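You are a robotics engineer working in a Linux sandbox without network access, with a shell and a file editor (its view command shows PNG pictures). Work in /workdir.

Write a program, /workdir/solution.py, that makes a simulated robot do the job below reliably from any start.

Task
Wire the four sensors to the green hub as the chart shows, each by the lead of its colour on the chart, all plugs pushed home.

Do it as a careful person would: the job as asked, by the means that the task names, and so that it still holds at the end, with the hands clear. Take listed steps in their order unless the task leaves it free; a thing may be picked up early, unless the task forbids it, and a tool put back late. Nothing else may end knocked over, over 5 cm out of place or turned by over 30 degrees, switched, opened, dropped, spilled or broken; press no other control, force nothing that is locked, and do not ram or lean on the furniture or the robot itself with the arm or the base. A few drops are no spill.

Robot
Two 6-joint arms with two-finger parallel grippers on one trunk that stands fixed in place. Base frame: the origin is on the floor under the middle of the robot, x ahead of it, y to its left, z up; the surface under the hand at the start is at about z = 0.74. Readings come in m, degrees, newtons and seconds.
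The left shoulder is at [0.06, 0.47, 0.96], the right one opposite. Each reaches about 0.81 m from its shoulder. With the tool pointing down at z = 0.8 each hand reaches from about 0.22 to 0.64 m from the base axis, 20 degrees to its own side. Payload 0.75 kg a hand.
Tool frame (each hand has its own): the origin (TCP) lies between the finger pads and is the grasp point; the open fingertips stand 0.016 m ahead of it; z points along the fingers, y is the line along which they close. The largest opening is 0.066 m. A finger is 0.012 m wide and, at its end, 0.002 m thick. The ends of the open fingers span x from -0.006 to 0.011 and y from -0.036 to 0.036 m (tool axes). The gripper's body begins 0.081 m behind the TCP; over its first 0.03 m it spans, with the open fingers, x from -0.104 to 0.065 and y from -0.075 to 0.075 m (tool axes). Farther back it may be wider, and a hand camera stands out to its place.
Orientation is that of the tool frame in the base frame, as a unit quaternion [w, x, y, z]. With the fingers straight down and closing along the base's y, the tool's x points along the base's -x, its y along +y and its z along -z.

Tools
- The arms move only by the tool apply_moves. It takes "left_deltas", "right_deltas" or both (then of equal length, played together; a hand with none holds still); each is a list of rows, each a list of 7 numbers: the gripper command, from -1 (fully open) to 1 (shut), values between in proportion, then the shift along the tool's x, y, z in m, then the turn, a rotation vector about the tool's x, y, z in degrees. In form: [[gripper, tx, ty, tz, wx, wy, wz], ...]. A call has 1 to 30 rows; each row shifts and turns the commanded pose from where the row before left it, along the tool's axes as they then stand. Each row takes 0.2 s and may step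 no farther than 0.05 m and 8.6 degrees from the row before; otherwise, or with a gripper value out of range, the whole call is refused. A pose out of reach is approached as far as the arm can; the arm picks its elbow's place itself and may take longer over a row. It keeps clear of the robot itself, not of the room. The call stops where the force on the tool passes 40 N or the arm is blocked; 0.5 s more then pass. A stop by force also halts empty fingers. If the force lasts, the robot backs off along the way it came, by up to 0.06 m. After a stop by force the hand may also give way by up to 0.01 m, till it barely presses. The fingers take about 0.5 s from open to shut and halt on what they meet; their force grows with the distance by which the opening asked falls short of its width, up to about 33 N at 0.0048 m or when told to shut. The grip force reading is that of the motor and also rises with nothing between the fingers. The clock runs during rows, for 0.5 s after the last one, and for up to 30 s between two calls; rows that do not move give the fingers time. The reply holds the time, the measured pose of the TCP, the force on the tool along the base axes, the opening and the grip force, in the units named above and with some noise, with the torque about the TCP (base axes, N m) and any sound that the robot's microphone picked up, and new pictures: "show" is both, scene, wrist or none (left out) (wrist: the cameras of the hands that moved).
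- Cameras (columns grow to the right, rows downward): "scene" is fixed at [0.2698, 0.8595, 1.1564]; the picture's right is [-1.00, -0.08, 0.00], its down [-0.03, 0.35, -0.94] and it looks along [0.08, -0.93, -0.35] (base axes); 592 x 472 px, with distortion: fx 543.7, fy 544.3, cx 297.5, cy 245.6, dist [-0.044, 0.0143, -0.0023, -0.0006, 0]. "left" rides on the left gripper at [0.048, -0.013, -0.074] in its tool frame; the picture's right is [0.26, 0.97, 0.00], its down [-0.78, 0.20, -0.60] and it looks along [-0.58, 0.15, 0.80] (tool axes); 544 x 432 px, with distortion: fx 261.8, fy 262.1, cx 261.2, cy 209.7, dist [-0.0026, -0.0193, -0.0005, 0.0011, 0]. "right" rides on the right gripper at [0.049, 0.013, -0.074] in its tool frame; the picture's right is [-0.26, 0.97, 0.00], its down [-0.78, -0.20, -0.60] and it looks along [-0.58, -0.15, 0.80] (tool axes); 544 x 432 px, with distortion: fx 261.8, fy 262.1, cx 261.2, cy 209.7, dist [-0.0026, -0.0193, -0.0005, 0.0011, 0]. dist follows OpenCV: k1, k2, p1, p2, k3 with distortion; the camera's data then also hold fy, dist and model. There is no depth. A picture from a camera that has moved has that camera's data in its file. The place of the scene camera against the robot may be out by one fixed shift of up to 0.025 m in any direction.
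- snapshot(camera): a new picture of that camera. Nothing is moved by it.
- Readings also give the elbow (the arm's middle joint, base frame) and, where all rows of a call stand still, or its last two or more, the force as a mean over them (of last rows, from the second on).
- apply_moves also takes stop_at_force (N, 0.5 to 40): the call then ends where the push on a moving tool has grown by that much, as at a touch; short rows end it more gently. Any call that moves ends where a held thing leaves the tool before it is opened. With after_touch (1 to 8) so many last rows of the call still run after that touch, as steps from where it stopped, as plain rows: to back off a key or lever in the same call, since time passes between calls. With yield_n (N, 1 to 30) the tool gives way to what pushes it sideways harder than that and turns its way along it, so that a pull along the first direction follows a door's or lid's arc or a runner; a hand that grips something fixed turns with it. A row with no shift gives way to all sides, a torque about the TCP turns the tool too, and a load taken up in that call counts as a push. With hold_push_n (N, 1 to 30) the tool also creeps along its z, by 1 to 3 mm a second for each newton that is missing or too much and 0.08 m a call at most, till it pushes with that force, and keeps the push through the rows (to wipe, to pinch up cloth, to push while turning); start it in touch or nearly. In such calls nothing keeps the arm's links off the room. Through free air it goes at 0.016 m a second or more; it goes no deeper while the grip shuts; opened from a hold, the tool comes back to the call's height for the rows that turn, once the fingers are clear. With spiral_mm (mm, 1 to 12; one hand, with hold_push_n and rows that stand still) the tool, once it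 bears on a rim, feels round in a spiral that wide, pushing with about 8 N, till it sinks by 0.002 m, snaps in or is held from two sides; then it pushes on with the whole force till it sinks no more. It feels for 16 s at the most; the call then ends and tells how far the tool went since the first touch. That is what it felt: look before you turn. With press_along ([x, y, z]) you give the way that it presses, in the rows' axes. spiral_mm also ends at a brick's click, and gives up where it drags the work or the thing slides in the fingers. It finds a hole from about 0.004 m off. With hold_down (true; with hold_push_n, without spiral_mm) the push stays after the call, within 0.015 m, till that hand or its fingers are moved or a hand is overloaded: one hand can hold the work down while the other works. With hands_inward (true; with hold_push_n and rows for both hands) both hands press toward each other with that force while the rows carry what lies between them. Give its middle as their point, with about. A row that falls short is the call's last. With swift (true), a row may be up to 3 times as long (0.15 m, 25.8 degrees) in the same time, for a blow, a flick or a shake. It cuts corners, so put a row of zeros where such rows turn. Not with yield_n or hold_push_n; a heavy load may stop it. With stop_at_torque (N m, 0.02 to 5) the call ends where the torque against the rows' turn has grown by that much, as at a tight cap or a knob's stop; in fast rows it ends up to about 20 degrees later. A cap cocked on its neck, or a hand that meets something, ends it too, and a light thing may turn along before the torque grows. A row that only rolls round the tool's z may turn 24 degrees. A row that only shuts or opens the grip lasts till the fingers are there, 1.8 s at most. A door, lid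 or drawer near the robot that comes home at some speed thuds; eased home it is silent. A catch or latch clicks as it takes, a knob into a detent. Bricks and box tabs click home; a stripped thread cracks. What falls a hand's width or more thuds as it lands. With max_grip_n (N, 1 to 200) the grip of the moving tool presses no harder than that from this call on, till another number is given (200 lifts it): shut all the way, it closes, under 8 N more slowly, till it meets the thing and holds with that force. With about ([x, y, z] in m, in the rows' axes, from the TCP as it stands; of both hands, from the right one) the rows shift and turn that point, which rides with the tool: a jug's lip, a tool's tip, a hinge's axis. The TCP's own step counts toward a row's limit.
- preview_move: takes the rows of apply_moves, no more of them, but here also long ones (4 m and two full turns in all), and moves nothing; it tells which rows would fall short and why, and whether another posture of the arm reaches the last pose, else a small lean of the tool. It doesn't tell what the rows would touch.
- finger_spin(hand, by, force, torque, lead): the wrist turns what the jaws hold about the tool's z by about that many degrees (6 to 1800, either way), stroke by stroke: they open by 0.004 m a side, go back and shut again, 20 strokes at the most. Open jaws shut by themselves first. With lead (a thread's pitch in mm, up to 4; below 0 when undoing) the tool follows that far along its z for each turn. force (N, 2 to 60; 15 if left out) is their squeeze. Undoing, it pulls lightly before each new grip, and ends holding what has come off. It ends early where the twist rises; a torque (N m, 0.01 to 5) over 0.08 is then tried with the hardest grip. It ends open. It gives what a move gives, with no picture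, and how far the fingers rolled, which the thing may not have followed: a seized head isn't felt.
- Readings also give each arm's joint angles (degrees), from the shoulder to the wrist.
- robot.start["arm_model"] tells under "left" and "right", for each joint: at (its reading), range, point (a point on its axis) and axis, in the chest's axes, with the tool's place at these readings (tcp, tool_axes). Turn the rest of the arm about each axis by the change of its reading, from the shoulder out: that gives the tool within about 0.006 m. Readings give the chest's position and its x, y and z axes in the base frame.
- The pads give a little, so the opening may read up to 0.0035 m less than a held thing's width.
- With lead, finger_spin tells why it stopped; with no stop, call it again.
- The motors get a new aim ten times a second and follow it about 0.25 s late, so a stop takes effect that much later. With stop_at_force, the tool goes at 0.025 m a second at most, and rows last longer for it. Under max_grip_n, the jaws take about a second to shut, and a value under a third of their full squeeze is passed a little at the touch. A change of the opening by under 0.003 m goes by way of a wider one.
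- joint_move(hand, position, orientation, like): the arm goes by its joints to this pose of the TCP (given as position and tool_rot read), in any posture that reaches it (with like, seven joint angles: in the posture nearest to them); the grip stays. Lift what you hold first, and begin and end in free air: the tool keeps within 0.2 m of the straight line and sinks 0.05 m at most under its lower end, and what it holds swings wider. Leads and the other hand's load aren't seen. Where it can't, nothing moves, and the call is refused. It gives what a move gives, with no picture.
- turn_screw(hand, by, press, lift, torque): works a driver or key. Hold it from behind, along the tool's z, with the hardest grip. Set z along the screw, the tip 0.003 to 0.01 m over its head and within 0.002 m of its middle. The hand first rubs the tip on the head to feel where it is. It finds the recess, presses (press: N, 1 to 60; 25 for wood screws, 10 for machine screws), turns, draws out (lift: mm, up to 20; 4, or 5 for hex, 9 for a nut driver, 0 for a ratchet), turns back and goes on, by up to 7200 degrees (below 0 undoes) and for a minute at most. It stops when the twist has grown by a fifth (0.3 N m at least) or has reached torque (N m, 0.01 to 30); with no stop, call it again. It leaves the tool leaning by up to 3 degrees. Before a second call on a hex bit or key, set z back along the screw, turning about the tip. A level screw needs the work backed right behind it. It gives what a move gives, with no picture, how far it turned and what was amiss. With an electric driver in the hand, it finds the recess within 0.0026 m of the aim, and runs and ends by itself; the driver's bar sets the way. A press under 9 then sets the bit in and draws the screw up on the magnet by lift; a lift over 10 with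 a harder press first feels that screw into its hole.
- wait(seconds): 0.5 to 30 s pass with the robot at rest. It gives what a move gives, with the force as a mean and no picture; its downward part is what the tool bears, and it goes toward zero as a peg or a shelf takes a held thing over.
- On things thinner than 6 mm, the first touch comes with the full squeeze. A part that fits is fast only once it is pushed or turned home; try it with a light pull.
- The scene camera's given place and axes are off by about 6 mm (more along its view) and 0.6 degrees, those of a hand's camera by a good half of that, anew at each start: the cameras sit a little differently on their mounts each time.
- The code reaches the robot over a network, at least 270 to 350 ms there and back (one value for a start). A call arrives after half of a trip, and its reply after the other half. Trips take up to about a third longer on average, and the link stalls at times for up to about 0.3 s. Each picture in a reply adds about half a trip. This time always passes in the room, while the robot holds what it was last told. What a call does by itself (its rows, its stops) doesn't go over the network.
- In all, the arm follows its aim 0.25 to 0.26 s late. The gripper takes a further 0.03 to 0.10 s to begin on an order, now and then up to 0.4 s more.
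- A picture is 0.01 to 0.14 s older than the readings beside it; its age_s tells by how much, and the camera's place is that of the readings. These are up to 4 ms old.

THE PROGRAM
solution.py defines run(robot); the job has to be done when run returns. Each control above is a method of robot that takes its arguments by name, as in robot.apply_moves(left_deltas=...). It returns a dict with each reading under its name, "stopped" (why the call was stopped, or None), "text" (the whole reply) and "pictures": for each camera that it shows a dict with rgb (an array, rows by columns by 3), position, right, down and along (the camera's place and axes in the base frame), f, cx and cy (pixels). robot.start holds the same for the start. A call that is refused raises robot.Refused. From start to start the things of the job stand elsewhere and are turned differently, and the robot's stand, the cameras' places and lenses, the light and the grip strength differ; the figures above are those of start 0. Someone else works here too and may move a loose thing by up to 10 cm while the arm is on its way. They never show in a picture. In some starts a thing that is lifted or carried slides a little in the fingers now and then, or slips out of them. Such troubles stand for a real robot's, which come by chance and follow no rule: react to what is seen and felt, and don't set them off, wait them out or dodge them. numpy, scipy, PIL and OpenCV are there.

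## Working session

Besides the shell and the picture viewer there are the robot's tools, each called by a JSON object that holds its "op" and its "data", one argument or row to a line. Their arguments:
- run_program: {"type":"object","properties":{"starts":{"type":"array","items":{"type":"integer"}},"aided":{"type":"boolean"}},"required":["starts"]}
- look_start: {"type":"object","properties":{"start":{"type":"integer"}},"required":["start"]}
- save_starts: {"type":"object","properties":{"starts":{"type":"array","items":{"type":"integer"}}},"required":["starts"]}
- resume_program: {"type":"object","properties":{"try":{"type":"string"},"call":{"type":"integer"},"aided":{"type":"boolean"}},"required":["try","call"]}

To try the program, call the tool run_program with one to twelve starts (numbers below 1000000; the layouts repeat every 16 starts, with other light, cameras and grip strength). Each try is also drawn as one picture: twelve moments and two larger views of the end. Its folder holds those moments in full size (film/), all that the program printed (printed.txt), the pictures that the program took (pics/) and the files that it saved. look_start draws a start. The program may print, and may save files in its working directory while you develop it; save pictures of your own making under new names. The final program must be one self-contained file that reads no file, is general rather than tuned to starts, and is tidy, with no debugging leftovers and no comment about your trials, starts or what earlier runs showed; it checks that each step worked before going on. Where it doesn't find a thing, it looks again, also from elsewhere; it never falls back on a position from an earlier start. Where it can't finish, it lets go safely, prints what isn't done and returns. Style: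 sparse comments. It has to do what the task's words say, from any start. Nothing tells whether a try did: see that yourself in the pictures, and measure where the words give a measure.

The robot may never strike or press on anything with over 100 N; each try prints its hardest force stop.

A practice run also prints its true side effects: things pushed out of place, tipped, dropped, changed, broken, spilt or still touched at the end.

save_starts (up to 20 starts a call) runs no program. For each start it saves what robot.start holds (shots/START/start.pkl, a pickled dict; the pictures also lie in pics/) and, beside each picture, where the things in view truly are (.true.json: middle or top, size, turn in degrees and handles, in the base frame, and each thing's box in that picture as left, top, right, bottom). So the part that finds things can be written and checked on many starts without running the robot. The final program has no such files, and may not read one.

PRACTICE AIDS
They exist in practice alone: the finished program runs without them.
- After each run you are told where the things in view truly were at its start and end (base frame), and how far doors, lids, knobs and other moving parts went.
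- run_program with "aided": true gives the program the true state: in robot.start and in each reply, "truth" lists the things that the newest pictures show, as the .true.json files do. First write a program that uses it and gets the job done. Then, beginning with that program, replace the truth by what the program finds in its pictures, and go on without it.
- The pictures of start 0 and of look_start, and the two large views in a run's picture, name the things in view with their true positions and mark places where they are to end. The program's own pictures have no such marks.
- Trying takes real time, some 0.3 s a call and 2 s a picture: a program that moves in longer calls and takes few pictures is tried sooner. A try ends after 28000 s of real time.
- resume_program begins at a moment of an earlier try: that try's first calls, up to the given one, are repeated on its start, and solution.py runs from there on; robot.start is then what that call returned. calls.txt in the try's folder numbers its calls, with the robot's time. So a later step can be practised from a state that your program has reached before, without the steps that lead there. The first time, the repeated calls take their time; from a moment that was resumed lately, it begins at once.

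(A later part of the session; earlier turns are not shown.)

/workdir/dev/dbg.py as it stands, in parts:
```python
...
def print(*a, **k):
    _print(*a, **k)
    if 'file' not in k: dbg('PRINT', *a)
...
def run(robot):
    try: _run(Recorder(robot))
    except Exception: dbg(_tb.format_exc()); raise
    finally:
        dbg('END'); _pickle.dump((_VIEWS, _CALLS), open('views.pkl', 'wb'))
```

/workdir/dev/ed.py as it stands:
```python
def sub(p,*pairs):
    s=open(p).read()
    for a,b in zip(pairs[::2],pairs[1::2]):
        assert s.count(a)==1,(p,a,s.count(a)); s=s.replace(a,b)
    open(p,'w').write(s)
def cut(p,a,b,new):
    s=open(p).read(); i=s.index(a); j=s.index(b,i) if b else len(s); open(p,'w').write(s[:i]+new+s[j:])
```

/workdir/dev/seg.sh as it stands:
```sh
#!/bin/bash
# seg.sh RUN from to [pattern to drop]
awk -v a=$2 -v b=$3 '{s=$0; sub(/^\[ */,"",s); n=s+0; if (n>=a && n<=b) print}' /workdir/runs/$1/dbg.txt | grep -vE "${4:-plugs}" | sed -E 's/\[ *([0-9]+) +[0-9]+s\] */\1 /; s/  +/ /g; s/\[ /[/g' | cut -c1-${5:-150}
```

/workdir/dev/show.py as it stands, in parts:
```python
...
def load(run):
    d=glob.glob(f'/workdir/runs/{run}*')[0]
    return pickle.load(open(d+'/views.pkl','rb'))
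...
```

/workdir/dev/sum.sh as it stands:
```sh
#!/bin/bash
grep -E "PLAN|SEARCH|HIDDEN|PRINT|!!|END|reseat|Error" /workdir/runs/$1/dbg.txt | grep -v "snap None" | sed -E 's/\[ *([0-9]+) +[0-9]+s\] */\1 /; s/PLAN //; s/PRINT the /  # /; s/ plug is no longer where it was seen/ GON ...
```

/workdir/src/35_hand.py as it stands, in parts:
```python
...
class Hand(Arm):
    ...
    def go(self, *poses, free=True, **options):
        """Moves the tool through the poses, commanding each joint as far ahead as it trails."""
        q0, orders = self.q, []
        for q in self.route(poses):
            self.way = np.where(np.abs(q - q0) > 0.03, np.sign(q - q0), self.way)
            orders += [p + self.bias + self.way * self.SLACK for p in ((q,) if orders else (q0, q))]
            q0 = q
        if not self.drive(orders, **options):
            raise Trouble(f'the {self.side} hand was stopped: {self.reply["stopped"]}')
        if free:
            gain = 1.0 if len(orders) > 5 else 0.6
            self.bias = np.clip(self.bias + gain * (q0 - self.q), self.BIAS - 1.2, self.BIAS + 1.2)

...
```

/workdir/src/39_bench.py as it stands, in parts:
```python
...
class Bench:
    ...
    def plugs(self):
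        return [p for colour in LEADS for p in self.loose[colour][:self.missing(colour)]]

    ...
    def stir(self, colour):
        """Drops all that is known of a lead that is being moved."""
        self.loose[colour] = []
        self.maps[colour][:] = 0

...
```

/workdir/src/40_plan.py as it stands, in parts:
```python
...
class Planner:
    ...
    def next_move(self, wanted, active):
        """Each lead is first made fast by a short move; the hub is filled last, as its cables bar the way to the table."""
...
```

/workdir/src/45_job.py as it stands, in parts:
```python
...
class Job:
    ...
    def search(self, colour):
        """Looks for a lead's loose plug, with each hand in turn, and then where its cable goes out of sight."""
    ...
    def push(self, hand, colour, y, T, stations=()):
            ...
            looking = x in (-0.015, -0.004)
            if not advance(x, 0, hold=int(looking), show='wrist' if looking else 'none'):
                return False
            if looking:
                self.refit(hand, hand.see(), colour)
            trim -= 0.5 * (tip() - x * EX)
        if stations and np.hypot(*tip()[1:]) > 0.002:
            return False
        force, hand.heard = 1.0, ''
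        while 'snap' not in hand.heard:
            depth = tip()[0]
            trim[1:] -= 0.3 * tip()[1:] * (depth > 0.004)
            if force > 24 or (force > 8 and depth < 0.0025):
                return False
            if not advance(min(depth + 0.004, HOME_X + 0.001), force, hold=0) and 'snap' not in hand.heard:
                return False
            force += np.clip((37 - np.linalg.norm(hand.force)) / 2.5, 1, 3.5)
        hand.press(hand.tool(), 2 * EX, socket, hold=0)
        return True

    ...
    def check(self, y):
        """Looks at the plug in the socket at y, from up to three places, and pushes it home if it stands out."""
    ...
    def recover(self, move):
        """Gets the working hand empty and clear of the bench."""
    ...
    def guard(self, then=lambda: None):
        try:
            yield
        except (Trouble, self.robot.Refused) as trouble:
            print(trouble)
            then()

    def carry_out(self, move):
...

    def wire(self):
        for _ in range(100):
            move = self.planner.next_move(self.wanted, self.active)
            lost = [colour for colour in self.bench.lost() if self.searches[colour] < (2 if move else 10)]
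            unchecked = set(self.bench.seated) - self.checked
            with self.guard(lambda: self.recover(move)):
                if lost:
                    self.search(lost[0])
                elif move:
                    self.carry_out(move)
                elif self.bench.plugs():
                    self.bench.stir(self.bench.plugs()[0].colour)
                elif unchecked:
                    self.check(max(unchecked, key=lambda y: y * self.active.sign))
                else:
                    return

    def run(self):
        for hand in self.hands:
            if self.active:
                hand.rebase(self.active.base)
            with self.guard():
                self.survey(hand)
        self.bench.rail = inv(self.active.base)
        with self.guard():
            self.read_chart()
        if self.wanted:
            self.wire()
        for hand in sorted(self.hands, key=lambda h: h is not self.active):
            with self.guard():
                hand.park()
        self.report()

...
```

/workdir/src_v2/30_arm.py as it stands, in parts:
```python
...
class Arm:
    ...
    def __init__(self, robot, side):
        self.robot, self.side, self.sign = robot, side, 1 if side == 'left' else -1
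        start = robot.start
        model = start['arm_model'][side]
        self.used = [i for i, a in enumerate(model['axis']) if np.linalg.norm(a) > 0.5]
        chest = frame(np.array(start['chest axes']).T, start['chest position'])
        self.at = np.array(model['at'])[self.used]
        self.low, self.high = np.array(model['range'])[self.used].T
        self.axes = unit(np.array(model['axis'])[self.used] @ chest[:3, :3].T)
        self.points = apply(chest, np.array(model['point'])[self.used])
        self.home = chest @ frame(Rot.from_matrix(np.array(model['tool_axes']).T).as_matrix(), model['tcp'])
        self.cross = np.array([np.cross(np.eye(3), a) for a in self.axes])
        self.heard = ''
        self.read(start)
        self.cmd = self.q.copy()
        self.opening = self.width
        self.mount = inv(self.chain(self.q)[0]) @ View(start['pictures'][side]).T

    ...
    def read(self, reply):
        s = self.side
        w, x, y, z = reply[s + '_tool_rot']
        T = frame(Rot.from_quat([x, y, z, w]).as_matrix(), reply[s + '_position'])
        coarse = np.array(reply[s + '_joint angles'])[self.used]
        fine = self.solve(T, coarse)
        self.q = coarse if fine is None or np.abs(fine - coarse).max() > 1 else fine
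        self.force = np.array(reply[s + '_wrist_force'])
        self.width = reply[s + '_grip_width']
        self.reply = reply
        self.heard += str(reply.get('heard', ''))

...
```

```bash
cd /workdir; for s in 39 40 41 42; do echo "== $s"; dev/sum.sh 019_start$s 100 | grep -v "SEARCH .* 0"; done
```

```text
== 39
15 connect l pink -180,43 h-91 f0 y255 p18 r0 a0 o28
48 connect r black -156,-180 h99 f0 y-255 p18 r0 a-4 o28
80 connect l teal -125,-68 h83 f0 y155 p10 r10 a0 o28
110 connect l yellow -64,22 h-108 f0 y63 p18 r-10 a0 o28
138 relay l yellow -120,11 h-53 f0 y-155 p-12 r0 a0 o28
151 connect r yellow -182,-86 h-43 f0 y-155 p18 r0 a-4 o28
181 connect l teal -57,-93 h-39 f0 y-63 p18 r0 a0 o28
210 connect l black -152,-3 h73 f0 y-21 p26 r0 a0 o28
238 connect l pink -208,64 h-80 f0 y21 p18 r0 a-4 o28
239   # pink GONE
240 connect l pink -190,26 h-78 f0 y21 p18 r0 a0 o28
247   # fingers did not close on the pink plug alone
250 tug l pink -192,27 h-80 f1 y21 
254   # pink cable is not where it was seen
255 tug l pink -193,28 h-81 f1 y21 
268 connect l pink -156,79 h-70 f0 y21 p18 r0 a0 o28
307 PRINT All eight plugs are home.
307 END
== 40
15 connect r black -192,-140 h102 f0 y-255 p18 r0 a0 o28
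46 connect l pink -182,105 h-96 f0 y255 p18 r0 a0 o28
80 connect l pink -268,39 h-98 f0 y21 p26 r0 a0 o28
86   # left hand was stopped: None
89 connect l pink -270,39 h-95 f1 y21 p26 r0 a0 o28
95   # left hand was stopped: None
98 tug l pink -270,40 h-95 f2 y21 
110 relay l pink -220,88 h-96 f0 y21 p10 r0 a0 o28
123 connect l yellow -114,4 h-123 f0 y63 p18 r0 a0 o28
152 relay r teal -86,-160 h89 f0 y155 p-12 r0 a0 o28
167 connect l teal -165,-41 h34 f0 y155 p18 r0 a0 o28
197 tug l yellow -130,9 h-64 f0 y-155 
209 relay l yellow -167,33 h-81 f0 y-155 p-12 r0 a0 o28
222 connect r yellow -199,-46 h-39 f0 y-155 p26 r0 a0 o28
250 connect r teal -61,-68 h-43 f0 y-63 p18 r-10 a0 o28
251   # teal GONE
252 connect r teal -42,-96 h1 f0 y-63 p18 r0 a-4 o28
279 connect l black -227,9 h91 f0 y-21 p26 r0 a0 o28
282   # black GONE
283 relay r black -239,-141 h89 f0 y-21 p2 r0 a0 o28
287   # black GONE
288 connect l black -223,-1 h94 f0 y-21 p18 r0 a0 o24
320 connect l pink -140,121 h-50 f0 y21 p18 r0 a0 o28
321   # pink GONE
325 connect l pink -202,71 h-75 f0 y21 p18 r-10 a-4 o28
364 PRINT All eight plugs are home.
364 END
== 41
14 connect l pink -178,30 h-71 f0 y255 p18 r0 a0 o28
49 connect r black -119,-52 h96 f0 y-255 p18 r0 a0 o28
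84 connect l yellow -71,122 h-113 f0 y63 p10 r0 a0 o28
115 relay l teal -84,-32 h89 f0 y155 p-12 r0 a0 o28
128 connect l teal -129,36 h39 f0 y155 p18 r0 a-4 o28
156 tug l yellow -41,79 h10 f0 y-155 
165 !! pop None
168 relay l yellow -89,61 h-20 f0 y-155 p10 r0 a0 o24
176 !! None stopped in row 7 (left hand): the held thing left the tool; the commanded pose is now th
176   # left hand was stopped: stopped in row 7 (left hand): the held thing left the tool; the comma
179 tug l yellow -90,64 h-20 f1 y-155 
191 connect r yellow -112,-9 h-15 f0 y-155 p18 r-10 a-4 o28
220 connect l pink -239,-10 h-99 f0 y21 p26 r0 a0 o28
249 connect l black -157,47 h68 f0 y-21 p26 r0 a0 o28
250   # black GONE
251 connect r teal -109,-114 h-41 f0 y-63 p26 r0 a0 o28
254   # teal GONE
255 connect r teal -89,-195 h-51 f0 y-63 p26 r0 a0 o28
282 tug r black -127,-61 h65 f0 y-21 
294 relay r black -193,-175 h86 f0 y-21 p2 r0 a0 o28
307 connect l black -172,-32 h53 f0 y-21 p18 r0 a0 o28
342   # yellow plug is not in its socket
344 tug r yellow -43,-72 h27 f0 y63 
358 relay r yellow -76,-87 h46 f0 y63 p10 r0 a0 o24
371 connect l yellow -196,-37 h53 f0 y63 p18 r0 a0 o28
412 PRINT All eight plugs are home.
412 END
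== 42
15 connect r black -186,-51 h102 f0 y-255 p18 r0 a0 o28
47 connect l pink -166,54 h-90 f0 y255 p18 r0 a0 o28
80 connect r teal -83,-18 h91 f0 y-63 p18 r0 a0 o28
113 connect l yellow -72,120 h-89 f0 y63 p18 r0 a8 o28
144 connect l teal -112,21 h44 f0 y155 p18 r0 a0 o28
153 !! None stopped in row 5 (left hand): the held thing left the tool; the commanded pose is now th
153   # left hand was stopped: stopped in row 5 (left hand): the held thing left the tool; the comma
156 connect l teal -115,24 h48 f0 y155 p10 r0 a0 o28
182 tug l yellow -48,53 h6 f0 y-155 
194 connect r yellow -121,12 h2 f0 y-155 p18 r-10 a0 o28
223 connect l black -218,-25 h83 f0 y-21 p18 r0 a0 o28
232   # fingers did not close on the black plug alone
235 SEARCH pink 1
243 HIDDEN pink [-186.1   33.3    7.5] h-67 el0
244 tug r black -226,-24 h87 f1 y-21 
256 relay r black -229,-122 h88 f0 y-21 p2 r0 a0 o28
269 tug l pink -186,33 h-67 f0H y21 
283 connect l pink -219,91 h-78 f0 y21 p18 r0 a0 o28
309 connect r black -141,-100 h45 f0 y-21 p26 r0 a-4 o28
319   # black plug does not sit well in the fingers
324 connect l black -133,-15 h53 f0 y-21 p26 r10 a0 o28
361 reseat
382 PRINT All eight plugs are home.
382 END
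```

```bash
cd /workdir && for s in 43 44; do echo "== $s"; dev/sum.sh 019_start$s 100 | grep -v "SEARCH .* 0"; done; grep -B3 -A1 "stopped: None" runs/019_start40/dbg.txt | cut -c1-200; grep -i "reach" runs/019_start40/calls.txt | head -3 | cut -c1-300
```

```text
== 43
15 connect l pink -179,57 h-111 f0 y255 p18 r0 a0 o28
45 connect r black -68,-32 h114 f0 y-255 p10 r0 a0 o24
72   # black plug has slid too far in the fingers
77 connect r black -145,-40 h26 f0 y-255 p18 r0 a0 o28
105 connect r teal -67,-149 h79 f0 y-63 p18 r0 a8 o28
133 relay r teal -41,-93 h1 f0 y155 p10 r-18 a0 o20
146 tug l yellow -25,114 h-77 f0 y63 
160 relay l yellow -49,202 h-87 f0 y63 p10 r-18 a0 o28
173 connect r yellow -147,76 h-56 f0 y-155 p18 r0 a4 o28
203 relay l yellow -42,139 h10 f0 y63 p26 r0 a0 o28
218 connect l teal -160,140 h78 f0 y155 p18 r0 a0 o28
219   # teal GONE
225 SEARCH teal 1
231 tug r teal -151,88 h64 f0 y155 
246 connect r pink -66,115 h32 f0 y21 p18 r0 a0 o28
254 !! None stopped in row 7 (right hand): the held thing left the tool; the commanded pose is now t
254   # right hand was stopped: stopped in row 7 (right hand): the held thing left the tool; the com
257 connect r black -137,-66 h93 f0 y-21 p18 r0 a0 o28
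284 connect r pink -53,110 h-0 f1 y21 p18 r-10 a0 o28
292   # pink plug does not sit well in the fingers
295 relay l pink -47,102 h-10 f0 y21 p26 r0 a0 o28
310 connect r teal -120,68 h52 f0 y155 p26 r0 a0 o28
340 !! None stopped in row 4 (right hand): the force on the tool passed its limit at 40 N (the readi
340   # right hand was stopped: stopped in row 4 (right hand): the force on the tool passed its limi
351 connect l teal -103,92 h41 f0 y155 p18 r10 a0 o28
381 connect r yellow -210,155 h84 f0 y63 p26 r0 a0 o28
384   # yellow GONE
385 connect r yellow -172,175 h90 f0 y63 p18 r0 a0 o28
412 connect r pink -113,31 h-57 f0 y21 p18 r0 a0 o28
413   # pink GONE
415 tug l pink -26,153 h-26 f0 y21 
421   # pink cable is not where it was seen
422 tug l pink -25,134 h-10 f0 y21 
426   # pink cable is not where it was seen
427 tug l pink -16,133 h-12 f0 y21 
431   # pink cable is not where it was seen
432 tug l pink -29,127 h-18 f0 y21 
436   # pink cable is not where it was seen
437 tug l pink -38,101 h-13 f0 y21 
441   # pink cable is not where it was seen
442 relay l pink -41,104 h-22 f0 y21 p26 r-10 a-4 o28
443   # pink plug cannot be gripped where it lies now
444 tug l pink -41,93 h-17 f1 y21 
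448   # pink cable is not where it was seen
449 tug l pink -41,83 h-21 f1 y21 
453   # pink cable is not where it was seen
454 connect r pink -53,65 h-19 f0 y21 p26 r0 a-4 o28
469 PRINT a cable lies across the pink plug
470 relay r pink -60,67 h-22 f3 y21 p26 r0 a0 o28
483 connect r pink -143,107 h-49 f0 y21 p10 r0 a0 o28
515 reseat
538 PRINT All eight plugs are home.
538 END
== 44
14 connect l pink -184,181 h-70 f0 y255 p18 r0 a0 o28
48 connect l pink -271,62 h-94 f0 y21 p26 r0 a0 o28
75 connect r black -198,-70 h94 f0 y-255 p18 r0 a0 o28
108 connect l yellow -88,67 h-117 f0 y63 p18 r0 a0 o28
142 connect r teal -93,-70 h76 f0 y-63 p26 r0 a0 o28
175 connect r yellow -225,-38 h-89 f0 y-155 p18 r0 a0 o28
202 tug r teal -123,-37 h53 f0 y155 
209   # fingers did not close on the teal cable alone
212 connect l teal -122,-33 h56 f0 y155 p10 r18 a0 o28
241 connect r black -237,-96 h86 f0 y-21 p26 r0 a0 o28
244   # black GONE
245 connect r black -202,77 h100 f0 y-21 p26 r0 a0 o28
284 PRINT All eight plugs are home.
284 END
[ 84  333s]    view 36 left edges False corr [ 0.3 -0.3 -0.5]
[ 84  333s]       plugs p* -270,40 h-95 t1.9
[ 85  334s]    go [-269.3   46.7   30.3] [-94.9  26.   -0. ] err [ 0.2 -0.2  0. ] [ 0.1 -0.1  0.1] F [-3.3  6.5  4.8] w 27.9
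[ 86  335s] PRINT the left hand was stopped: None
[ 86  335s]  recover
--
[ 93  351s]    view 39 left edges False corr [ 0.3 -0.3 -0.5]
[ 93  351s]       plugs p* -270,40 h-95 t1.8
[ 94  352s]    go [-269.5   46.4   30.3] [-94.8  26.   -0. ] err [-0.2 -0.9  1. ] [-0.1 -0.3  0.1] F [-3.4  9.6  4.2] w 28.4
[ 95  352s] PRINT the left hand was stopped: None
[ 95  352s]  recover
```

```bash
cd /workdir && python - <<'E'
import pickle
V,C=pickle.load(open('runs/019_start40/views.pkl','rb'))
print(C[85][2]['text'][:900])
E
dev/seg.sh 019_start41 155 179 "plugs" 130;  dev/seg.sh 019_start43 310 351 "plugs" 130 | grep -v "view .* corr"
```

```text
time: 298.4
left_position: [0.2434, 0.0837, 0.7627]
left_tool_rot: [0.127, 0.751, 0.628, -0.16]
left_wrist_force: [-4.3, 7.2, 6.5]
left_ft_torque: [0.12, 0.3, -0.22]
left_grip_width: 0.0279
left_grasp_force: 0.0
left_joint angles: [57.1, 29.0, 0.0, 116.7, 45.0, 23.3, -83.3]
left_elbow: [0.1653, 0.302, 1.1959]
left hand out of reach, approached as far as the arm can: row 2 (row 2: the arm would meet the robot's body; short by 0.005 m and 0.0 degrees)
right_position: [0.2935, -0.3689, 0.9831]
right_tool_rot: [-0.007, 0.008, 1.0, 0.016]
right_wrist_force: [0.8, -0.1, -0.7]
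right_ft_torque: [0.0, -0.01, 0.03]
right_grip_width: 0.0655
right_grasp_force: 0.1
right_joint angles: [21.9, -17.7, 0.0, 123.4, 2.0, 74.4, 22.1]
right_elbow: [0.0286, -0.4819, 1.2654]
left joints allow a turn about the tool's z of: [0.0, 0.0]
chest position: [-0.0001, -0.0001, 0.9598]
chest axes: [[1.0, 0.0, 0.0], [0.0,
155 go [-35. 155. 90.] [-60. 15. -0.] err [-0.4 1.2 -0.6] [0.1 0.4 0.1] F [-15.1 7.9 1.1] w 59.8
155 view 56 left edges 172 corr [-0.1 -0.5 0.6]
155 INSPECT 0.155 -1.2
155 SEARCH teal 0
155 survey
156 go [-150. 8.4 180. ] [0. 25. -0.] err [1.5 -0.2 0.4] [0.1 -0.8 -0.3] F [-5.9 14.4 -1.7] w 65.8
156 view 57 left edges 296 corr [-0.6 0.3 -0.8]
156 PLAN tug l yellow -41,79 h10 f0 y-155 
156 tugpose [-126.6 87.3 17.6] [-17.3 10. -0. ] pull [-70. 7. 0.]
157 go [-126.6 87.3 92.6] [-17.3 10. -0. ] err [-1.6 -0.4 1.2] [0.5 0.4 -0.2] F [2.1 -2.9 5.8] w 39.7
157 view 58 left edges 119 corr [0.1 -0.1 -0.4]
157 tugpose [-147.1 86.2 17.6] [-23.4 10. -0. ] pull [-70. 5. 0.]
158 grasp 0.002 w 1.4
159 go [-150.5 87.6 38.6] [-23.4 10. -0. ] err [1.5 1.2 -0.1] [-0.4 -0.5 0. ] F [-7.2 7.8 4.9] w 1.4
160 grasp 0.028 w 27.5
160 view 59 left edges 85 corr [0.5 0. -0.3]
161 go [-149.7 85.1 28.6] [-23.4 10. -0. ] err [-0.5 -1.6 -0.2] [0.1 0.1 0.3] F [-7.4 10.5 5.3] w 23.5
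162 go [-147.9 84.3 17.6] [-23.4 10. -0. ] err [0.8 0.1 0.8] [0.1 0.2 -0. ] F [-6.8 6.6 5.3] w 23.5
163 grasp 0.001 w 1.3
164 go [-147.9 84.3 29.6] [-23.4 10. -0. ] err [-0.2 0.8 -0.4] [-0.1 0.2 -0. ] F [9.9 -11.6 -9.5] w 1.3
164 view 60 left edges False corr [0.5 0. -0.3]
165 !! pop None
165 go [-217.7 89.7 19.6] [-23.4 10. -0. ] err [0.7 2.1 0. ] [-0.2 0. 0.2] F [-0.1 1.5 4.4] w 1.3
166 grasp 0.02 w 20.7
167 go [-222.4 93.6 48.3] [-23.4 10.1 -0.1] err [1.8 -0.1 2.6] [0.1 -0.3 0. ] F [7.2 -9.6 -8.6] w 20.7
168 go [-220.5 93.6 90. ] [-23.5 10.4 0. ] err [-0.2 -0.4 2.9] [0. -0. 0.1] F [-0.5 1.9 -9.1] w 50.4
168 view 61 left edges 181 corr [0.2 -0.1 -0.7]
168 PLAN relay l yellow -89,61 h-20 f0 y-155 p10 r0 a0 o24
168 pick
169 go [-86.9 60.3 83.2] [-19.6 10. 0. ] err [-2.6 0.6 -4.9] [0.2 0.8 0.3] F [-13. 11.3 1.7] w 40.6
169 view 62 left edges 178 corr [-0.1 -0.1 0. ]
170 grasp 0.002 w 2.9
171 go [-83.2 65.7 40.2] [-20.3 10. 10. ] err [0.9 -2.3 -0. ] [0.2 -0.1 0. ] F [-11.8 9.8 4. ] w 2.9
172 grasp 0.028 w 27.8
172 view 63 left edges 135 corr [0.3 -0.2 0.2]
173 go [-82.2 63.1 30.2] [-20.3 10. 10. ] err [2.8 0.1 3.2] [-0.3 -0.8 0.4] F [-3.2 3. 5.2] w 27.8
174 go [-81. 60.6 19.2] [-20.3 10. 10. ] err [-1. -1.5 3.2] [0.2 -0.3 -0.2] F [-9.3 8.6 5.8] w 27.4
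175 grasp 0 w 14.5
176 !! None stopped in row 7 (left hand): the held thing left the tool; the commanded pose is now the measured one
176 PRINT the left hand was stopped: stopped in row 7 (left hand): the held thing left the tool; the commanded pose is now the mea
176 recover
177 grasp 0.03 w 30.2
178 go [-85.2 68.3 96.1] [-19.5 9.6 9.9] err [-0.6 3.6 0. ] [-0.6 -0. -1. ] F [13. -11.6 -5.5] w 30.2
179 go [-85.8 71.9 96.2] [-18.4 9.4 9.5] err [-0.4 3.2 0.7] [-0.4 0.1 -0.9] F [12.6 -11.8 -5.4] w 50.2
179 view 64 left edges 148 corr [0.1 -0.3 -0.3]
179 PLAN tug l yellow -90,64 h-20 f1 y-155 
179 tugpose [-139.6 80.5 17.6] [-5.6 10. -0. ] pull [-66. 22. 0.]
310 go [-139.4 38.5 90. ] [-24.9 26.2 0.7] err [-0.9 -0.5 0.1] [0.1 0.1 -0. ] F [0.2 -0.7 -7.8] w 49.8
310 PLAN connect r teal -120,68 h52 f0 y155 p26 r0 a0 o28
312 go [-225.1 480. 239.4] [0.3 -0. -0. ] err [-0.1 0.2 2.7] [1. -0.9 0.2] F [9.8 -6.4 0.8] w 49.8
312 pick
313 go [-120.5 67.1 84.3] [52.4 26. -0. ] err [1.4 0.1 0.5] [0.2 -0.3 0.4] F [-8.1 -10.3 4.7] w 40.1
314 grasp 0.002 w 1.9
315 go [-127.3 59.5 40.3] [56.4 26. -0. ] err [0.2 0.9 0.3] [-0. -0.2 -0.2] F [-7.7 -10.2 4.5] w 1.9
316 grasp 0.028 w 27.9
317 go [-123.5 65.2 30.3] [56.6 26. -0. ] err [0.6 1.1 0.8] [-0. -0.4 -0. ] F [-8.9 -9.6 4.6] w 27.9
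318 go [-120.5 69.7 19.3] [56.6 26. -0. ] err [0.3 -0.1 0.2] [0.3 -0.2 -0.1] F [-7.4 -11.1 5.8] w 27.9
319 grasp 0 w 13.8
320 go [-120.5 69.7 69.3] [56.6 26. -0. ] err [-0.5 -1.4 -0.4] [0.3 0.5 0.2] F [3.8 5.3 -8.3] w 13.8
320 held [6.3 -0.1 8.8] pitch 16.8 tip [-103.9 95.2 21.1] h56.7 el8.4
321 go [-74.8 150.6 51.9] [-0.3 16.7 -26. ] err [-1.3 -1.4 -3.5] [0.4 0.4 -0.6] F [0.5 -0.6 4.3] w 13.8
321 held [6.4 -0.2 9.1] pitch 15.1 tip [-45.9 152.9 -2.8] h0.2 el1.5
322 go [-63.5 150.5 52.2] [-0.5 14.8 -26. ] err [0.4 0.7 1.4] [-0.4 -0.1 0.1] F [-14.2 -16.1 3.4] w 13.8
323 go [-54.5 150.5 52.2] [-0.5 14.8 -26. ] err [-0.3 0.5 0.8] [-0.2 -0.1 0.3] F [-14.7 -15.5 2.6] w 13.8
323 held [6.5 -0.2 9.2] pitch 14.4 tip [-24.7 155.2 1.8] h-0.2 el0.6
323 push
324 press 0.0 tip [-21.2 0.6 -0.2] F [-14.9 -17.1 2.8]
325 press 0.0 tip [-17.9 0.8 0.5] F [-15.6 -17.2 3. ]
326 press 0.0 tip [-15. 0. -0.5] F [-16.9 -17.4 2.1]
326 held [6.3 -0.2 9.4] pitch 14.0 tip [-14.7 154.6 0. ] h0.2 el0.1
327 press 0.0 tip [-12.5 0.2 -1. ] F [-16.1 -16.8 2.9]
328 press 0.0 tip [-9.3 -0. 0.1] F [-16.6 -17.8 3.7]
329 press 0.0 tip [-7. 0. 0.4] F [-16.9 -17.2 2.8]
330 press 0.0 tip [-3.5 0.1 -0.6] F [-17.4 -17.7 2.6]
330 held [6.3 -0.4 9.4] pitch 11.8 tip [-3.4 153.7 0.7] h-0.9 el2.0
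331 press 0.0 tip [-2. 0.1 -0.5] F [-17.8 -18.5 1.2]
332 press 1.0 tip [2.6 -0.3 0.1] F [-20. -19.3 3.2]
333 press 4.5 tip [6.8 0.2 -0.8] F [-26.7 -21.6 4.4]
334 press 5.5 tip [8.2 1.3 -2.8] F [-6.2 2.6 4.3]
335 press 9.0 tip [8.8 1.5 -3.8] F [-4.6 9.2 3.4]
336 press 12.5 tip [9.4 1.6 -4.3] F [-24.2 -8.8 0.6]
337 press 16.0 tip [9.4 1.5 -4.2] F [-27.2 -9. -0.9]
338 press 19.3 tip [10.2 1.5 -4. ] F [-15.4 7.9 -1.3]
339 press 22.8 tip [12.1 1.2 -3.9] F [1.6 27.1 -1.9]
340 !! None stopped in row 4 (right hand): the force on the tool passed its limit at 40 N (the readings are from after the stop); 
340 PRINT the right hand was stopped: stopped in row 4 (right hand): the force on the tool passed its limit at 40 N (the readings 
340 recover
341 go [-61.1 152.8 62.4] [0.5 15.1 -26.8] err [7.5 -7.9 -9. ] [0.8 -0.1 0.7] F [16.8 18.5 -6.7] w 13.9
341 lay
342 go [-120.8 84. 33.6] [-0.3 11.8 0.1] err [8.1 -6.7 -4.8] [0.8 -0.4 1.1] F [3.3 3.4 3. ] w 13.9
343 go [-120.8 84. 18.6] [-0.3 11.8 0.1] err [3.2 -1.2 3.4] [-0.2 -0. 0. ] F [-0.6 -4.7 8.9] w 13.9
344 grasp 0.03 w 30.2
345 go [-123.9 82.8 51.5] [-0.2 11.8 -0.2] err [-1.6 0.5 -0.7] [-0. 0.3 -0.4] F [11.4 16.3 -7.1] w 29.9
346 go [-125.5 83.3 90. ] [0.2 11.5 -0.1] err [-3.4 1.4 0.7] [-0.5 0.3 -0.3] F [0.4 -0.8 -7.9] w 50.1
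346 SEARCH yellow 0
346 survey
347 go [-150. 48.6 180. ] [0. 25. -0.] err [1. -2.6 1.6] [0.2 -0.4 0.5] F [8.4 14.2 -2.6] w 65.7
348 go [-90. 8.6 100. ] [0. 22. -20.] err [1.5 2.5 -2.1] [0.1 0.1 -0.2] F [1.3 3.1 4.5] w 65.7
349 go [-140. 48.6 110. ] [-25. 5. -0.] err [-1.1 0.4 1. ] [-0.2 0.6 -0.1] F [-9.8 -14.5 0.6] w 65.7
350 go [-130. -51.4 110. ] [70. 15. -0.] err [-1. 1. 2.4] [-0.3 -0.4 -0.7] F [7.6 7.6 -4.6] w 65.7
351 go [-160. -211.4 140. ] [85. -0. -0.] err [2.5 -1. 0.7] [0.8 -0.2 0.2] F [9.7 5. -4.2] w 65.7
351 PLAN connect l teal -103,92 h41 f0 y155 p18 r10 a0 o28
```

```bash
cd /workdir && cat > /tmp/e1.py <<'E'
exec(open('/workdir/dev/ed.py').read())
sub('src/30_arm.py',"self.heard = ''","self.sounds = Counter()",
"self.heard += str(reply.get('heard', ''))","self.sounds.update(word for word in ('snap', 'pop') if word in str(reply.get('heard')))")
sub('src/35_hand.py','''{self.reply["stopped"]}')''','''{self.reply["stopped"] or "out of reach"}')''')
sub('src/45_job.py',"force, hand.heard = 1.0, ''","force, snaps = 1.0, hand.sounds['snap']",
"while 'snap' not in hand.heard:","while hand.sounds['snap'] == snaps:",
"and 'snap' not in hand.heard:","and hand.sounds['snap'] == snaps:")
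cut('src/45_job.py','    def wire(self):','    def run(self):','''    def wire(self):
        """Works till nothing is left to do. All plugs are checked at the end, and whenever one is heard to come out."""
        pops = 0
        for rounds_left in range(160, 0, -1):
            move = self.planner.next_move(self.wanted, self.active)
            lost = [colour for colour in self.bench.lost() if self.searches[colour] < (2 if move else 10)]
            unchecked = set(self.bench.seated) - self.checked
            heard = sum(hand.sounds['pop'] for hand in self.hands)
            pops = pops if unchecked else heard
            with self.guard(lambda: self.recover(move)):
                if rounds_left < 20 or heard > pops or not (lost or self.bench.plugs()):
                    if not unchecked:
                        return
                    self.check(max(unchecked, key=lambda y: y * self.active.sign))
                elif lost:
                    self.search(lost[0])
                elif move:
                    self.carry_out(move)
                else:
                    self.bench.stir(self.bench.plugs()[0].colour)

''')
E
python /tmp/e1.py; grep -n "heard" src/*.py dev/dbg.py | cut -c1-140; grep -ho "!! [a-z,' ]* None" runs/*/dbg.txt | sort | uniq -c; dev/build.sh dev/dbg.py; python -c "import solution"; rm -f dbg.txt
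```

```text
src/30_arm.py:68:        self.sounds.update(word for word in ('snap', 'pop') if word in str(reply.get('heard')))
src/45_job.py:350:        """Works till nothing is left to do. All plugs are checked at the end, and whenever one is heard to come out."""
src/45_job.py:356:            heard = sum(hand.sounds['pop'] for hand in self.hands)
src/45_job.py:357:            pops = pops if unchecked else heard
src/45_job.py:359:                if rounds_left < 20 or heard > pops or not (lost or self.bench.plugs()):
dev/dbg.py:14:            if r.get('heard') or r.get('stopped'): dbg('   !!', r.get('heard'), r.get('stopped'))
      3 !! pop None
    180 !! snap None
      2 !! thud None
      1 !! thud, thud None
```

{"op": "run_program", "data": {
  "starts": [45,46,47,48,49,50],
  "aided": true
}}

```text
start 45: the program ran to its end; ended at 924 s after 315 calls; force stops 1, the hardest at 40 N; side effects: none; picture: runs/020_start45/film.png
truly, at the start (base frame, m): pink lead middle [0.267, 0.176, 0.742]; pink plug middle [0.291, 0.042, 0.747], turned -159.0 degrees; pink plug middle [0.336, 0.059, 0.747], turned -159.0 degrees; teal lead middle [0.382, -0.235, 0.743]; teal plug middle [0.4, -0.099, 0.748], turned 162.0 degrees; teal plug middle [0.445, -0.114, 0.748], turned -17.0 degrees; yellow lead middle [0.484, 0.207, 0.743]; yellow plug middle [0.427, 0.1, 0.748], turned -38.0 degrees; yellow plug middle [0.465, 0.07, 0.748], turned -37.0 degrees; black lead middle [0.381, -0.165, 0.747]; black plug middle [0.3, -0.06, 0.748], turned -145.0 degrees; black plug middle [0.34, -0.033, 0.748], turned -145.0 degrees
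truly, at the end (base frame, m): pink lead middle [0.385, 0.127, 0.76]; pink plug middle [0.504, 0.011, 0.781], turned 116.0 degrees; pink plug middle [0.504, 0.245, 0.782], turned -91.0 degrees; teal lead middle [0.402, 0.029, 0.783]; teal plug middle [0.504, 0.144, 0.781], turned -81.0 degrees; teal plug middle [0.504, -0.073, 0.781], turned -45.0 degrees; yellow lead middle [0.436, -0.058, 0.83]; yellow plug middle [0.504, -0.166, 0.782], turned 94.0 degrees; yellow plug middle [0.504, 0.053, 0.78], turned 96.0 degrees; black lead middle [0.386, -0.144, 0.764]; black plug middle [0.504, -0.032, 0.782], turned 92.0 degrees; black plug middle [0.504, -0.265, 0.782], turned -97.0 degrees; trial cell middle [0.399, -0.554, 0.756], turned -90.0 degrees; trial cell middle [0.399, -0.596, 0.756], turned -90.0 degrees; sliding gripper head middle [0.555, -0.568, 0.828], slid to 0.0 (shut 0.0, open 0.149); round lot divider middle [0.399, -0.638, 0.756], turned -90.0 degrees
truly, parts that move: sliding gripper head slides from 0 (shut) to 149 (open) mm: 0 at the start, 0 to 0 on the way, 0 at the end; brown mailer right inner wall turns from 90 (shut) to 0 (open) degrees: -0 at the start, -0 to -0 on the way, -0 at the end; brown mailer right front ear turns from 90 (shut) to 0 (open) degrees: -0 at the start, -0 to -0 on the way, -0 at the end
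the black plug is no longer where it was seen
the black cable is not where it was seen
All eight plugs are home.

start 46: the program ran to its end; ended at 813 s after 293 calls; force stops 0; side effects: none; picture: runs/020_start46/film.png
truly, at the start (base frame, m): pink lead middle [0.297, 0.186, 0.743]; pink plug middle [0.276, 0.051, 0.748], turned -179.0 degrees; pink plug middle [0.324, 0.052, 0.748], turned 3.0 degrees; teal lead middle [0.462, -0.186, 0.743]; teal plug middle [0.396, -0.07, 0.748], turned -157.0 degrees; teal plug middle [0.44, -0.051, 0.748], turned 25.0 degrees; yellow lead middle [0.42, 0.273, 0.743]; yellow plug middle [0.431, 0.137, 0.748], turned 21.0 degrees; yellow plug middle [0.477, 0.149, 0.748], turned 15.0 degrees; black lead middle [0.369, -0.287, 0.743]; black plug middle [0.289, -0.177, 0.748], turned -155.0 degrees; black plug middle [0.332, -0.156, 0.748], turned -155.0 degrees
truly, at the end (base frame, m): pink lead middle [0.386, 0.119, 0.76]; pink plug middle [0.504, 0.011, 0.782], turned 92.0 degrees; pink plug middle [0.504, 0.244, 0.782], turned -88.0 degrees; teal lead middle [0.385, 0.018, 0.762]; teal plug middle [0.504, 0.145, 0.783], turned 94.0 degrees; teal plug middle [0.504, -0.073, 0.782], turned 91.0 degrees; yellow lead middle [0.396, -0.02, 0.766]; yellow plug middle [0.504, -0.164, 0.782], turned -90.0 degrees; yellow plug middle [0.504, 0.053, 0.782], turned 88.0 degrees; black lead middle [0.385, -0.148, 0.763]; black plug middle [0.504, -0.031, 0.782], turned 124.0 degrees; black plug middle [0.504, -0.265, 0.782], turned -93.0 degrees; trial cell middle [0.399, -0.554, 0.756], turned -90.0 degrees; trial cell middle [0.399, -0.596, 0.756], turned -90.0 degrees; sliding gripper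 head middle [0.555, -0.568, 0.828], slid to 0.0 (shut 0.0, open 0.149); address label middle [0.572, 0.54, 0.815], turned -90.0 degrees
truly, parts that move: sliding gripper head slides from 0 (shut) to 149 (open) mm: 0 at the start, 0 to 0 on the way, 0 at the end; brown mailer right inner wall turns from 90 (shut) to 0 (open) degrees: -0 at the start, -0 to -0 on the way, -0 at the end; brown mailer right front ear turns from 90 (shut) to 0 (open) degrees: -0 at the start, -0 to -0 on the way, -0 at the end
the black plug is no longer where it was seen
All eight plugs are home.

start 47: the program ran to its end; ended at 2124 s after 806 calls; force stops 1, the hardest at 40 N; side effects: none; picture: runs/020_start47/film.png
truly, at the start (base frame, m): pink lead middle [0.346, 0.176, 0.745]; pink plug middle [0.308, 0.045, 0.748], turned 167.0 degrees; pink plug middle [0.331, 0.046, 0.747], turned 164.0 degrees; teal lead middle [0.474, -0.175, 0.743]; teal plug middle [0.408, -0.062, 0.748], turned -149.0 degrees; teal plug middle [0.449, -0.038, 0.748], turned 31.0 degrees; yellow lead middle [0.377, 0.181, 0.744]; yellow plug middle [0.443, 0.061, 0.748], turned -141.0 degrees; yellow plug middle [0.455, 0.076, 0.748], turned 25.0 degrees; black lead middle [0.279, -0.218, 0.743]; black plug middle [0.298, -0.083, 0.748], turned -18.0 degrees; black plug middle [0.344, -0.097, 0.748], turned -15.0 degrees
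truly, at the end (base frame, m): pink lead middle [0.385, 0.126, 0.762]; pink plug middle [0.504, 0.011, 0.783], turned 88.0 degrees; pink plug middle [0.504, 0.245, 0.782], turned -84.0 degrees; teal lead middle [0.384, 0.035, 0.761]; teal plug middle [0.504, 0.145, 0.782], turned -105.0 degrees; teal plug middle [0.504, -0.073, 0.782], turned 89.0 degrees; yellow lead middle [0.382, -0.05, 0.762]; yellow plug middle [0.504, -0.164, 0.782], turned -93.0 degrees; yellow plug middle [0.504, 0.053, 0.782], turned -75.0 degrees; black lead middle [0.385, -0.149, 0.763]; black plug middle [0.504, -0.031, 0.783], turned -96.0 degrees; black plug middle [0.504, -0.265, 0.782], turned -94.0 degrees; trial cell middle [0.399, -0.554, 0.756], turned -90.0 degrees; trial cell middle [0.399, -0.596, 0.756], turned -90.0 degrees; sliding gripper head middle [0.555, -0.568, 0.828], slid to 0.0 (shut 0.0, open 0.149); round lot divider middle [0.399, -0.638, 0.756], turned -90.0 degrees
truly, parts that move: sliding gripper head slides from 0 (shut) to 149 (open) mm: 0 at the start, 0 to 0 on the way, 0 at the end; brown mailer right inner wall turns from 90 (shut) to 0 (open) degrees: -0 at the start, -0 to -0 on the way, -0 at the end; brown mailer right wall top turns from 90 (shut) to 0 (open) degrees: -0 at the start, -0 to -0 on the way, -0 at the end
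 the black cable alone
the fingers did not close on the black cable alone
the black cable is not where it was seen
the black cable is not where it was seen
the fingers did not close on the black cable alone
the fingers did not close on the black cable alone
the black cable is not where it was seen
the fingers did not close on the black cable alone
the left hand was stopped: stopped in row 4 (left hand): the force on the tool passed its limit at 40 N (the readings are from after the stop); the commanded pose is now the measured one
the black cable is not where it was seen
the fingers did not close on the black cable alone
the fingers did not close on the black cable alone
the black cable is not where it was seen
the black cable is not where it was seen
the black cable is not where it was seen
the black cable is not where it was seen
the fingers did not close on the black cable alone
the fingers did not close on the black cable alone
the black cable is not where it was seen
the black cable is not where it was seen
the black cable is not where it was seen
the black cable is not where it was seen
the black cable is not where it was seen
the black cable is not where it was seen
the black cable is not where it was seen
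the fingers did not close on the black cable alone
the black cable is not where it was seen
the fingers did not close on the black cable alone
the black cable is not where it was seen
the fingers did not close on the black cable alone
the black cable is not where it was seen
the fingers did not close on the black cable alone
the black cable is not where it was seen
the fingers did not close on the black cable alone
the black cable is not where it was seen
the black cable is not where it was seen
the black cable is not where it was seen
the black cable is not where it was seen
the fingers did not close on the black cable alone
the fingers did not close on the black cable alone
the fingers did not close on the black cable alone
the black cable is not where it was seen
the black cable is not where it was seen
the black cable is not where it was seen
the black cable is not where it was seen
the fingers did not close on the black cable alone
the black cable is not where it was seen
the black cable is not where it was seen
the black cable is not where it was seen
the black cable cannot be gripped
the fingers did not close on the black cable alone
the black cable is not where it was seen
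the right hand was stopped: out of reach
All eight plugs are home.

start 48: the program ran to its end; ended at 2443 s after 818 calls; force stops 4, the hardest at 40 N; side effects: none; picture: runs/020_start48/film.png
truly, at the start (base frame, m): pink lead middle [0.291, 0.34, 0.743]; pink plug middle [0.3, 0.204, 0.748], turned -167.0 degrees; pink plug middle [0.346, 0.216, 0.748], turned 26.0 degrees; teal lead middle [0.475, -0.114, 0.743]; teal plug middle [0.409, -0.006, 0.748], turned -143.0 degrees; teal plug middle [0.447, 0.023, 0.748], turned 38.0 degrees; yellow lead middle [0.375, 0.243, 0.743]; yellow plug middle [0.384, 0.107, 0.748], turned 16.0 degrees; yellow plug middle [0.43, 0.118, 0.748], turned 15.0 degrees; black lead middle [0.263, -0.176, 0.742]; black plug middle [0.305, -0.046, 0.747], turned -28.0 degrees; black plug middle [0.347, -0.069, 0.747], turned -28.0 degrees; wiring chart middle [0.748, -0.023, 0.873], turned -96.0 degrees
truly, at the end (base frame, m): pink lead middle [0.436, 0.205, 0.775]; pink plug middle [0.504, 0.111, 0.781], turned 91.0 degrees; pink plug middle [0.504, 0.344, 0.782], turned 93.0 degrees; teal lead middle [0.403, 0.149, 0.761]; teal plug middle [0.504, 0.027, 0.781], turned -83.0 degrees; teal plug middle [0.504, 0.245, 0.782], turned -88.0 degrees; yellow lead middle [0.429, 0.09, 0.775]; yellow plug middle [0.503, -0.066, 0.782], turned 94.0 degrees; yellow plug middle [0.504, 0.154, 0.782], turned 92.0 degrees; black lead middle [0.385, -0.048, 0.761]; black plug middle [0.504, 0.069, 0.781], turned -72.0 degrees; black plug middle [0.504, -0.164, 0.782], turned -90.0 degrees; trial cell middle [0.399, -0.454, 0.756], turned -90.0 degrees; trial cell middle [0.399, -0.496, 0.756], turned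 -90.0 degrees; round lot divider middle [0.399, -0.538, 0.756], turned -90.0 degrees; sliding gripper head middle [0.555, -0.468, 0.828], slid to 0.0 (shut 0.0, open 0.149)
truly, parts that move: sliding gripper head slides from 0 (shut) to 149 (open) mm: 0 at the start, 0 to 0 on the way, 0 at the end
the fingers did not close on the pink cable alone
the pink plug is no longer where it was seen
the pink plug is not in its socket
the pink plug is not in its socket
the pink cable is not where it was seen
the teal plug is not in its socket
the left hand was stopped: stopped in row 7 (left hand): the force on the tool passed its limit at 40 N (the readings are from after the stop); the commanded pose is now the measured one
the fingers do not hold the pink cable alone
the pink plug cannot be gripped where it lies now
the pink plug cannot be gripped where it lies now
the left hand was stopped: stopped in row 12 (left hand): the force on the tool passed its limit at 40 N (the readings are from after the stop); the commanded pose is now the measured one
the left hand was stopped: stopped in row 5 (left hand): the held thing left the tool; the commanded pose is now the measured one
the pink plug is no longer where it was seen
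the fingers did not close on the pink cable alone
All eight plugs are home.

start 49: the program ran to its end; ended at 851 s after 296 calls; force stops 0; side effects: none; picture: runs/020_start49/film.png
truly, at the start (base frame, m): pink lead middle [0.302, 0.199, 0.743]; pink plug middle [0.303, 0.062, 0.748], turned -170.0 degrees; pink plug middle [0.35, 0.071, 0.748], turned 13.0 degrees; teal lead middle [0.463, -0.201, 0.743]; teal plug middle [0.396, -0.083, 0.748], turned -159.0 degrees; teal plug middle [0.44, -0.066, 0.748], turned 22.0 degrees; yellow lead middle [0.401, 0.147, 0.743]; yellow plug middle [0.408, 0.011, 0.748], turned 20.0 degrees; yellow plug middle [0.455, 0.022, 0.748], turned 14.0 degrees; black lead middle [0.288, -0.264, 0.743]; black plug middle [0.295, -0.128, 0.748], turned 166.0 degrees; black plug middle [0.342, -0.139, 0.748], turned 165.0 degrees
truly, at the end (base frame, m): pink lead middle [0.385, 0.078, 0.763]; pink plug middle [0.504, -0.039, 0.782], turned -88.0 degrees; pink plug middle [0.504, 0.195, 0.782], turned 87.0 degrees; teal lead middle [0.396, -0.035, 0.764]; teal plug middle [0.504, 0.095, 0.782], turned -92.0 degrees; teal plug middle [0.504, -0.123, 0.782], turned 173.0 degrees; yellow lead middle [0.383, -0.097, 0.761]; yellow plug middle [0.504, 0.003, 0.782], turned -134.0 degrees; black lead middle [0.385, -0.198, 0.763]; black plug middle [0.504, -0.081, 0.783], turned -151.0 degrees; black plug middle [0.504, -0.315, 0.782], turned 100.0 degrees; trial cell middle [0.399, -0.604, 0.756], turned -90.0 degrees; address label middle [0.572, 0.49, 0.815], turned -90.0 degrees; trial cell middle [0.399, -0.646, 0.756], turned -90.0 degrees; brown mailer right inner wall middle [0.459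, 0.591, 0.741], turned to -0.0 degrees (shut 90.0, open 0.0); sliding gripper head middle [0.555, -0.618, 0.828], slid to 0.0 (shut 0.0, open 0.149)
truly, parts that move: sliding gripper head slides from 0 (shut) to 149 (open) mm: 0 at the start, 0 to 0 on the way, 0 at the end; brown mailer right inner wall turns from 90 (shut) to 0 (open) degrees: -0 at the start, -0 to -0 on the way, -0 at the end; brown mailer right front ear turns from 90 (shut) to 0 (open) degrees: -0 at the start, -0 to -0 on the way, -0 at the end; brown mailer right outer wall turns from 90 (shut) to 0 (open) degrees: -0 at the start, -0 to -0 on the way, -0 at the end; brown mailer right wall top turns from 90 (shut) to 0 (open) degrees: -0 at the start, -0 to -0 on the way, -0 at the end
the pink plug is no longer where it was seen
All eight plugs are home.

start 50: the program ran to its end; ended at 1071 s after 361 calls; force stops 0; side effects: none; picture: runs/020_start50/film.png
truly, at the start (base frame, m): pink lead middle [0.356, 0.376, 0.743]; pink plug middle [0.318, 0.245, 0.748], turned 173.0 degrees; pink plug middle [0.366, 0.24, 0.748], turned 11.0 degrees; teal lead middle [0.426, -0.122, 0.743]; teal plug middle [0.42, 0.015, 0.748], turned 170.0 degrees; teal plug middle [0.468, 0.006, 0.748], turned -9.0 degrees; yellow lead middle [0.406, 0.265, 0.743]; yellow plug middle [0.406, 0.125, 0.748], turned 26.0 degrees; yellow plug middle [0.45, 0.146, 0.748], turned 26.0 degrees; black lead middle [0.337, -0.115, 0.743]; black plug middle [0.293, 0.013, 0.748], turned -170.0 degrees; black plug middle [0.34, 0.023, 0.748], turned 11.0 degrees
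truly, at the end (base frame, m): pink lead middle [0.422, 0.222, 0.768]; pink plug middle [0.504, 0.111, 0.782], turned -88.0 degrees; pink plug middle [0.503, 0.345, 0.782], turned 89.0 degrees; teal lead middle [0.385, 0.124, 0.761]; teal plug middle [0.504, 0.245, 0.782], turned 89.0 degrees; teal plug middle [0.504, 0.028, 0.782], turned 76.0 degrees; yellow lead middle [0.395, 0.069, 0.765]; yellow plug middle [0.504, -0.065, 0.782], turned -91.0 degrees; yellow plug middle [0.504, 0.153, 0.782], turned -91.0 degrees; black lead middle [0.386, -0.046, 0.761]; black plug middle [0.504, 0.07, 0.782], turned 110.0 degrees; black plug middle [0.504, -0.165, 0.782], turned -99.0 degrees; trial cell middle [0.399, -0.454, 0.756], turned -90.0 degrees; trial cell middle [0.399, -0.496, 0.756], turned -90.0 degrees; round lot divider middle [0.399, -0.538, 0.756], turned -90.0 degrees; sliding gripper head middle [0.555, -0.468, 0.828], slid to 0.0 (shut 0.0, open 0.149)
truly, parts that move: sliding gripper head slides from 0 (shut) to 149 (open) mm: 0 at the start, 0 to 0 on the way, 0 at the end
the black plug is no longer where it was seen
the left hand was stopped: stopped in row 10 (left hand): the held thing left the tool; the commanded pose is now the measured one
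All eight plugs are home.
```

```bash
cd /workdir; dev/sum.sh 020_start47 100 | grep -v "SEARCH .* 0" | head -48; echo ...;  dev/sum.sh 020_start47 100 | tail -22
```

```text
15 connect r black -180,-94 h72 f0 y-255 p18 r0 a0 o28
47 connect l pink -188,67 h-106 f0 y255 p18 r10 a0 o20
58   # pink plug does not sit well in the fingers
61 connect r teal -68,-33 h121 f0 y-63 p26 r10 a0 o28
93 tug l pink -194,62 h-105 f0 y255 
110 connect l pink -172,118 h-110 f0 y255 p18 r0 a0 o28
141 tug l yellow -90,85 h-50 f0 y-155 
153 relay l yellow -135,142 h-49 f0 y-155 p26 r-18 a-4 o20
166 connect r yellow -141,6 h-48 f0 y-155 p10 r0 a4 o28
176   # yellow plug does not sit well in the fingers
179 connect r yellow -137,4 h-52 f0 y-155 p10 r-10 a0 o28
207 relay r teal -89,-27 h54 f0 y155 p26 r0 a-4 o28
220 connect l teal -105,50 h38 f0 y155 p18 r0 a-4 o24
249 connect r black -183,-54 h75 f0 y-21 p26 r0 a0 o28
252   # black GONE
253 SEARCH black 1
261 HIDDEN black [-273.9 -333.6    7.5] h-88 el0
265 connect l pink -165,-15 h-110 f0 y21 p18 r0 a4 o28
292 connect l yellow -27,207 h60 f0 y63 p10 r18 a4 o28
318 SEARCH black 2
325 HIDDEN black [-274.  -164.     7.5] h-93 el0
326 tug r black -274,-164 h-93 f0H y-21 
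327   # black cable cannot be gripped
328 SEARCH black 3
335 HIDDEN black [-23.8 415.    7.5] h0 el0
337 tug l black -24,415 h0 f0H y-21 
344   # fingers did not close on the black cable alone
347 tug l black -24,415 h0 f0H y-21 
351   # black cable is not where it was seen
352 tug l black -24,415 h0 f0H y-21 
359   # fingers did not close on the black cable alone
362 tug l black -24,415 h0 f0H y-21 
366   # black cable is not where it was seen
367 tug l black -24,415 h0 f0H y-21 
371   # black cable is not where it was seen
372 tug l black -24,415 h0 f0H y-21 
376   # black cable is not where it was seen
377 tug l black -24,415 h0 f0H y-21 
384   # fingers did not close on the black cable alone
387 tug l black -24,415 h0 f0H y-21 
394   # fingers did not close on the black cable alone
397 tug l black -24,415 h0 f0H y-21 
404   # fingers did not close on the black cable alone
407 tug l black -24,415 h0 f0H y-21 
414   # fingers did not close on the black cable alone
417 tug l black -24,415 h0 f0H y-21 
424   # fingers did not close on the black cable alone
427 tug l black -24,415 h0 f0H y-21 
...
707 tug l black -24,415 h0 f0H y-21 
711   # black cable is not where it was seen
712 tug l black -24,415 h0 f0H y-21 
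719   # fingers did not close on the black cable alone
722 tug l black -24,415 h0 f0H y-21 
726   # black cable is not where it was seen
727 tug l black -24,415 h0 f0H y-21 
731   # black cable is not where it was seen
732 tug l black -24,415 h0 f0H y-21 
736   # black cable is not where it was seen
737 tug l black -24,415 h0 f0H y-21 
738   # black cable cannot be gripped
739 tug l black -24,415 h0 f0H y-21 
746   # fingers did not close on the black cable alone
749 tug l black -24,415 h0 f0H y-21 
753   # black cable is not where it was seen
754 SEARCH black 4
760 connect r black -249,-47 h96 f0 y-21 p18 r-10 a0 o28
765   # right hand was stopped: out of reach
766 connect r black -250,-42 h96 f1 y-21 p26 r0 a0 o28
806 PRINT All eight plugs are home.
806 END
```

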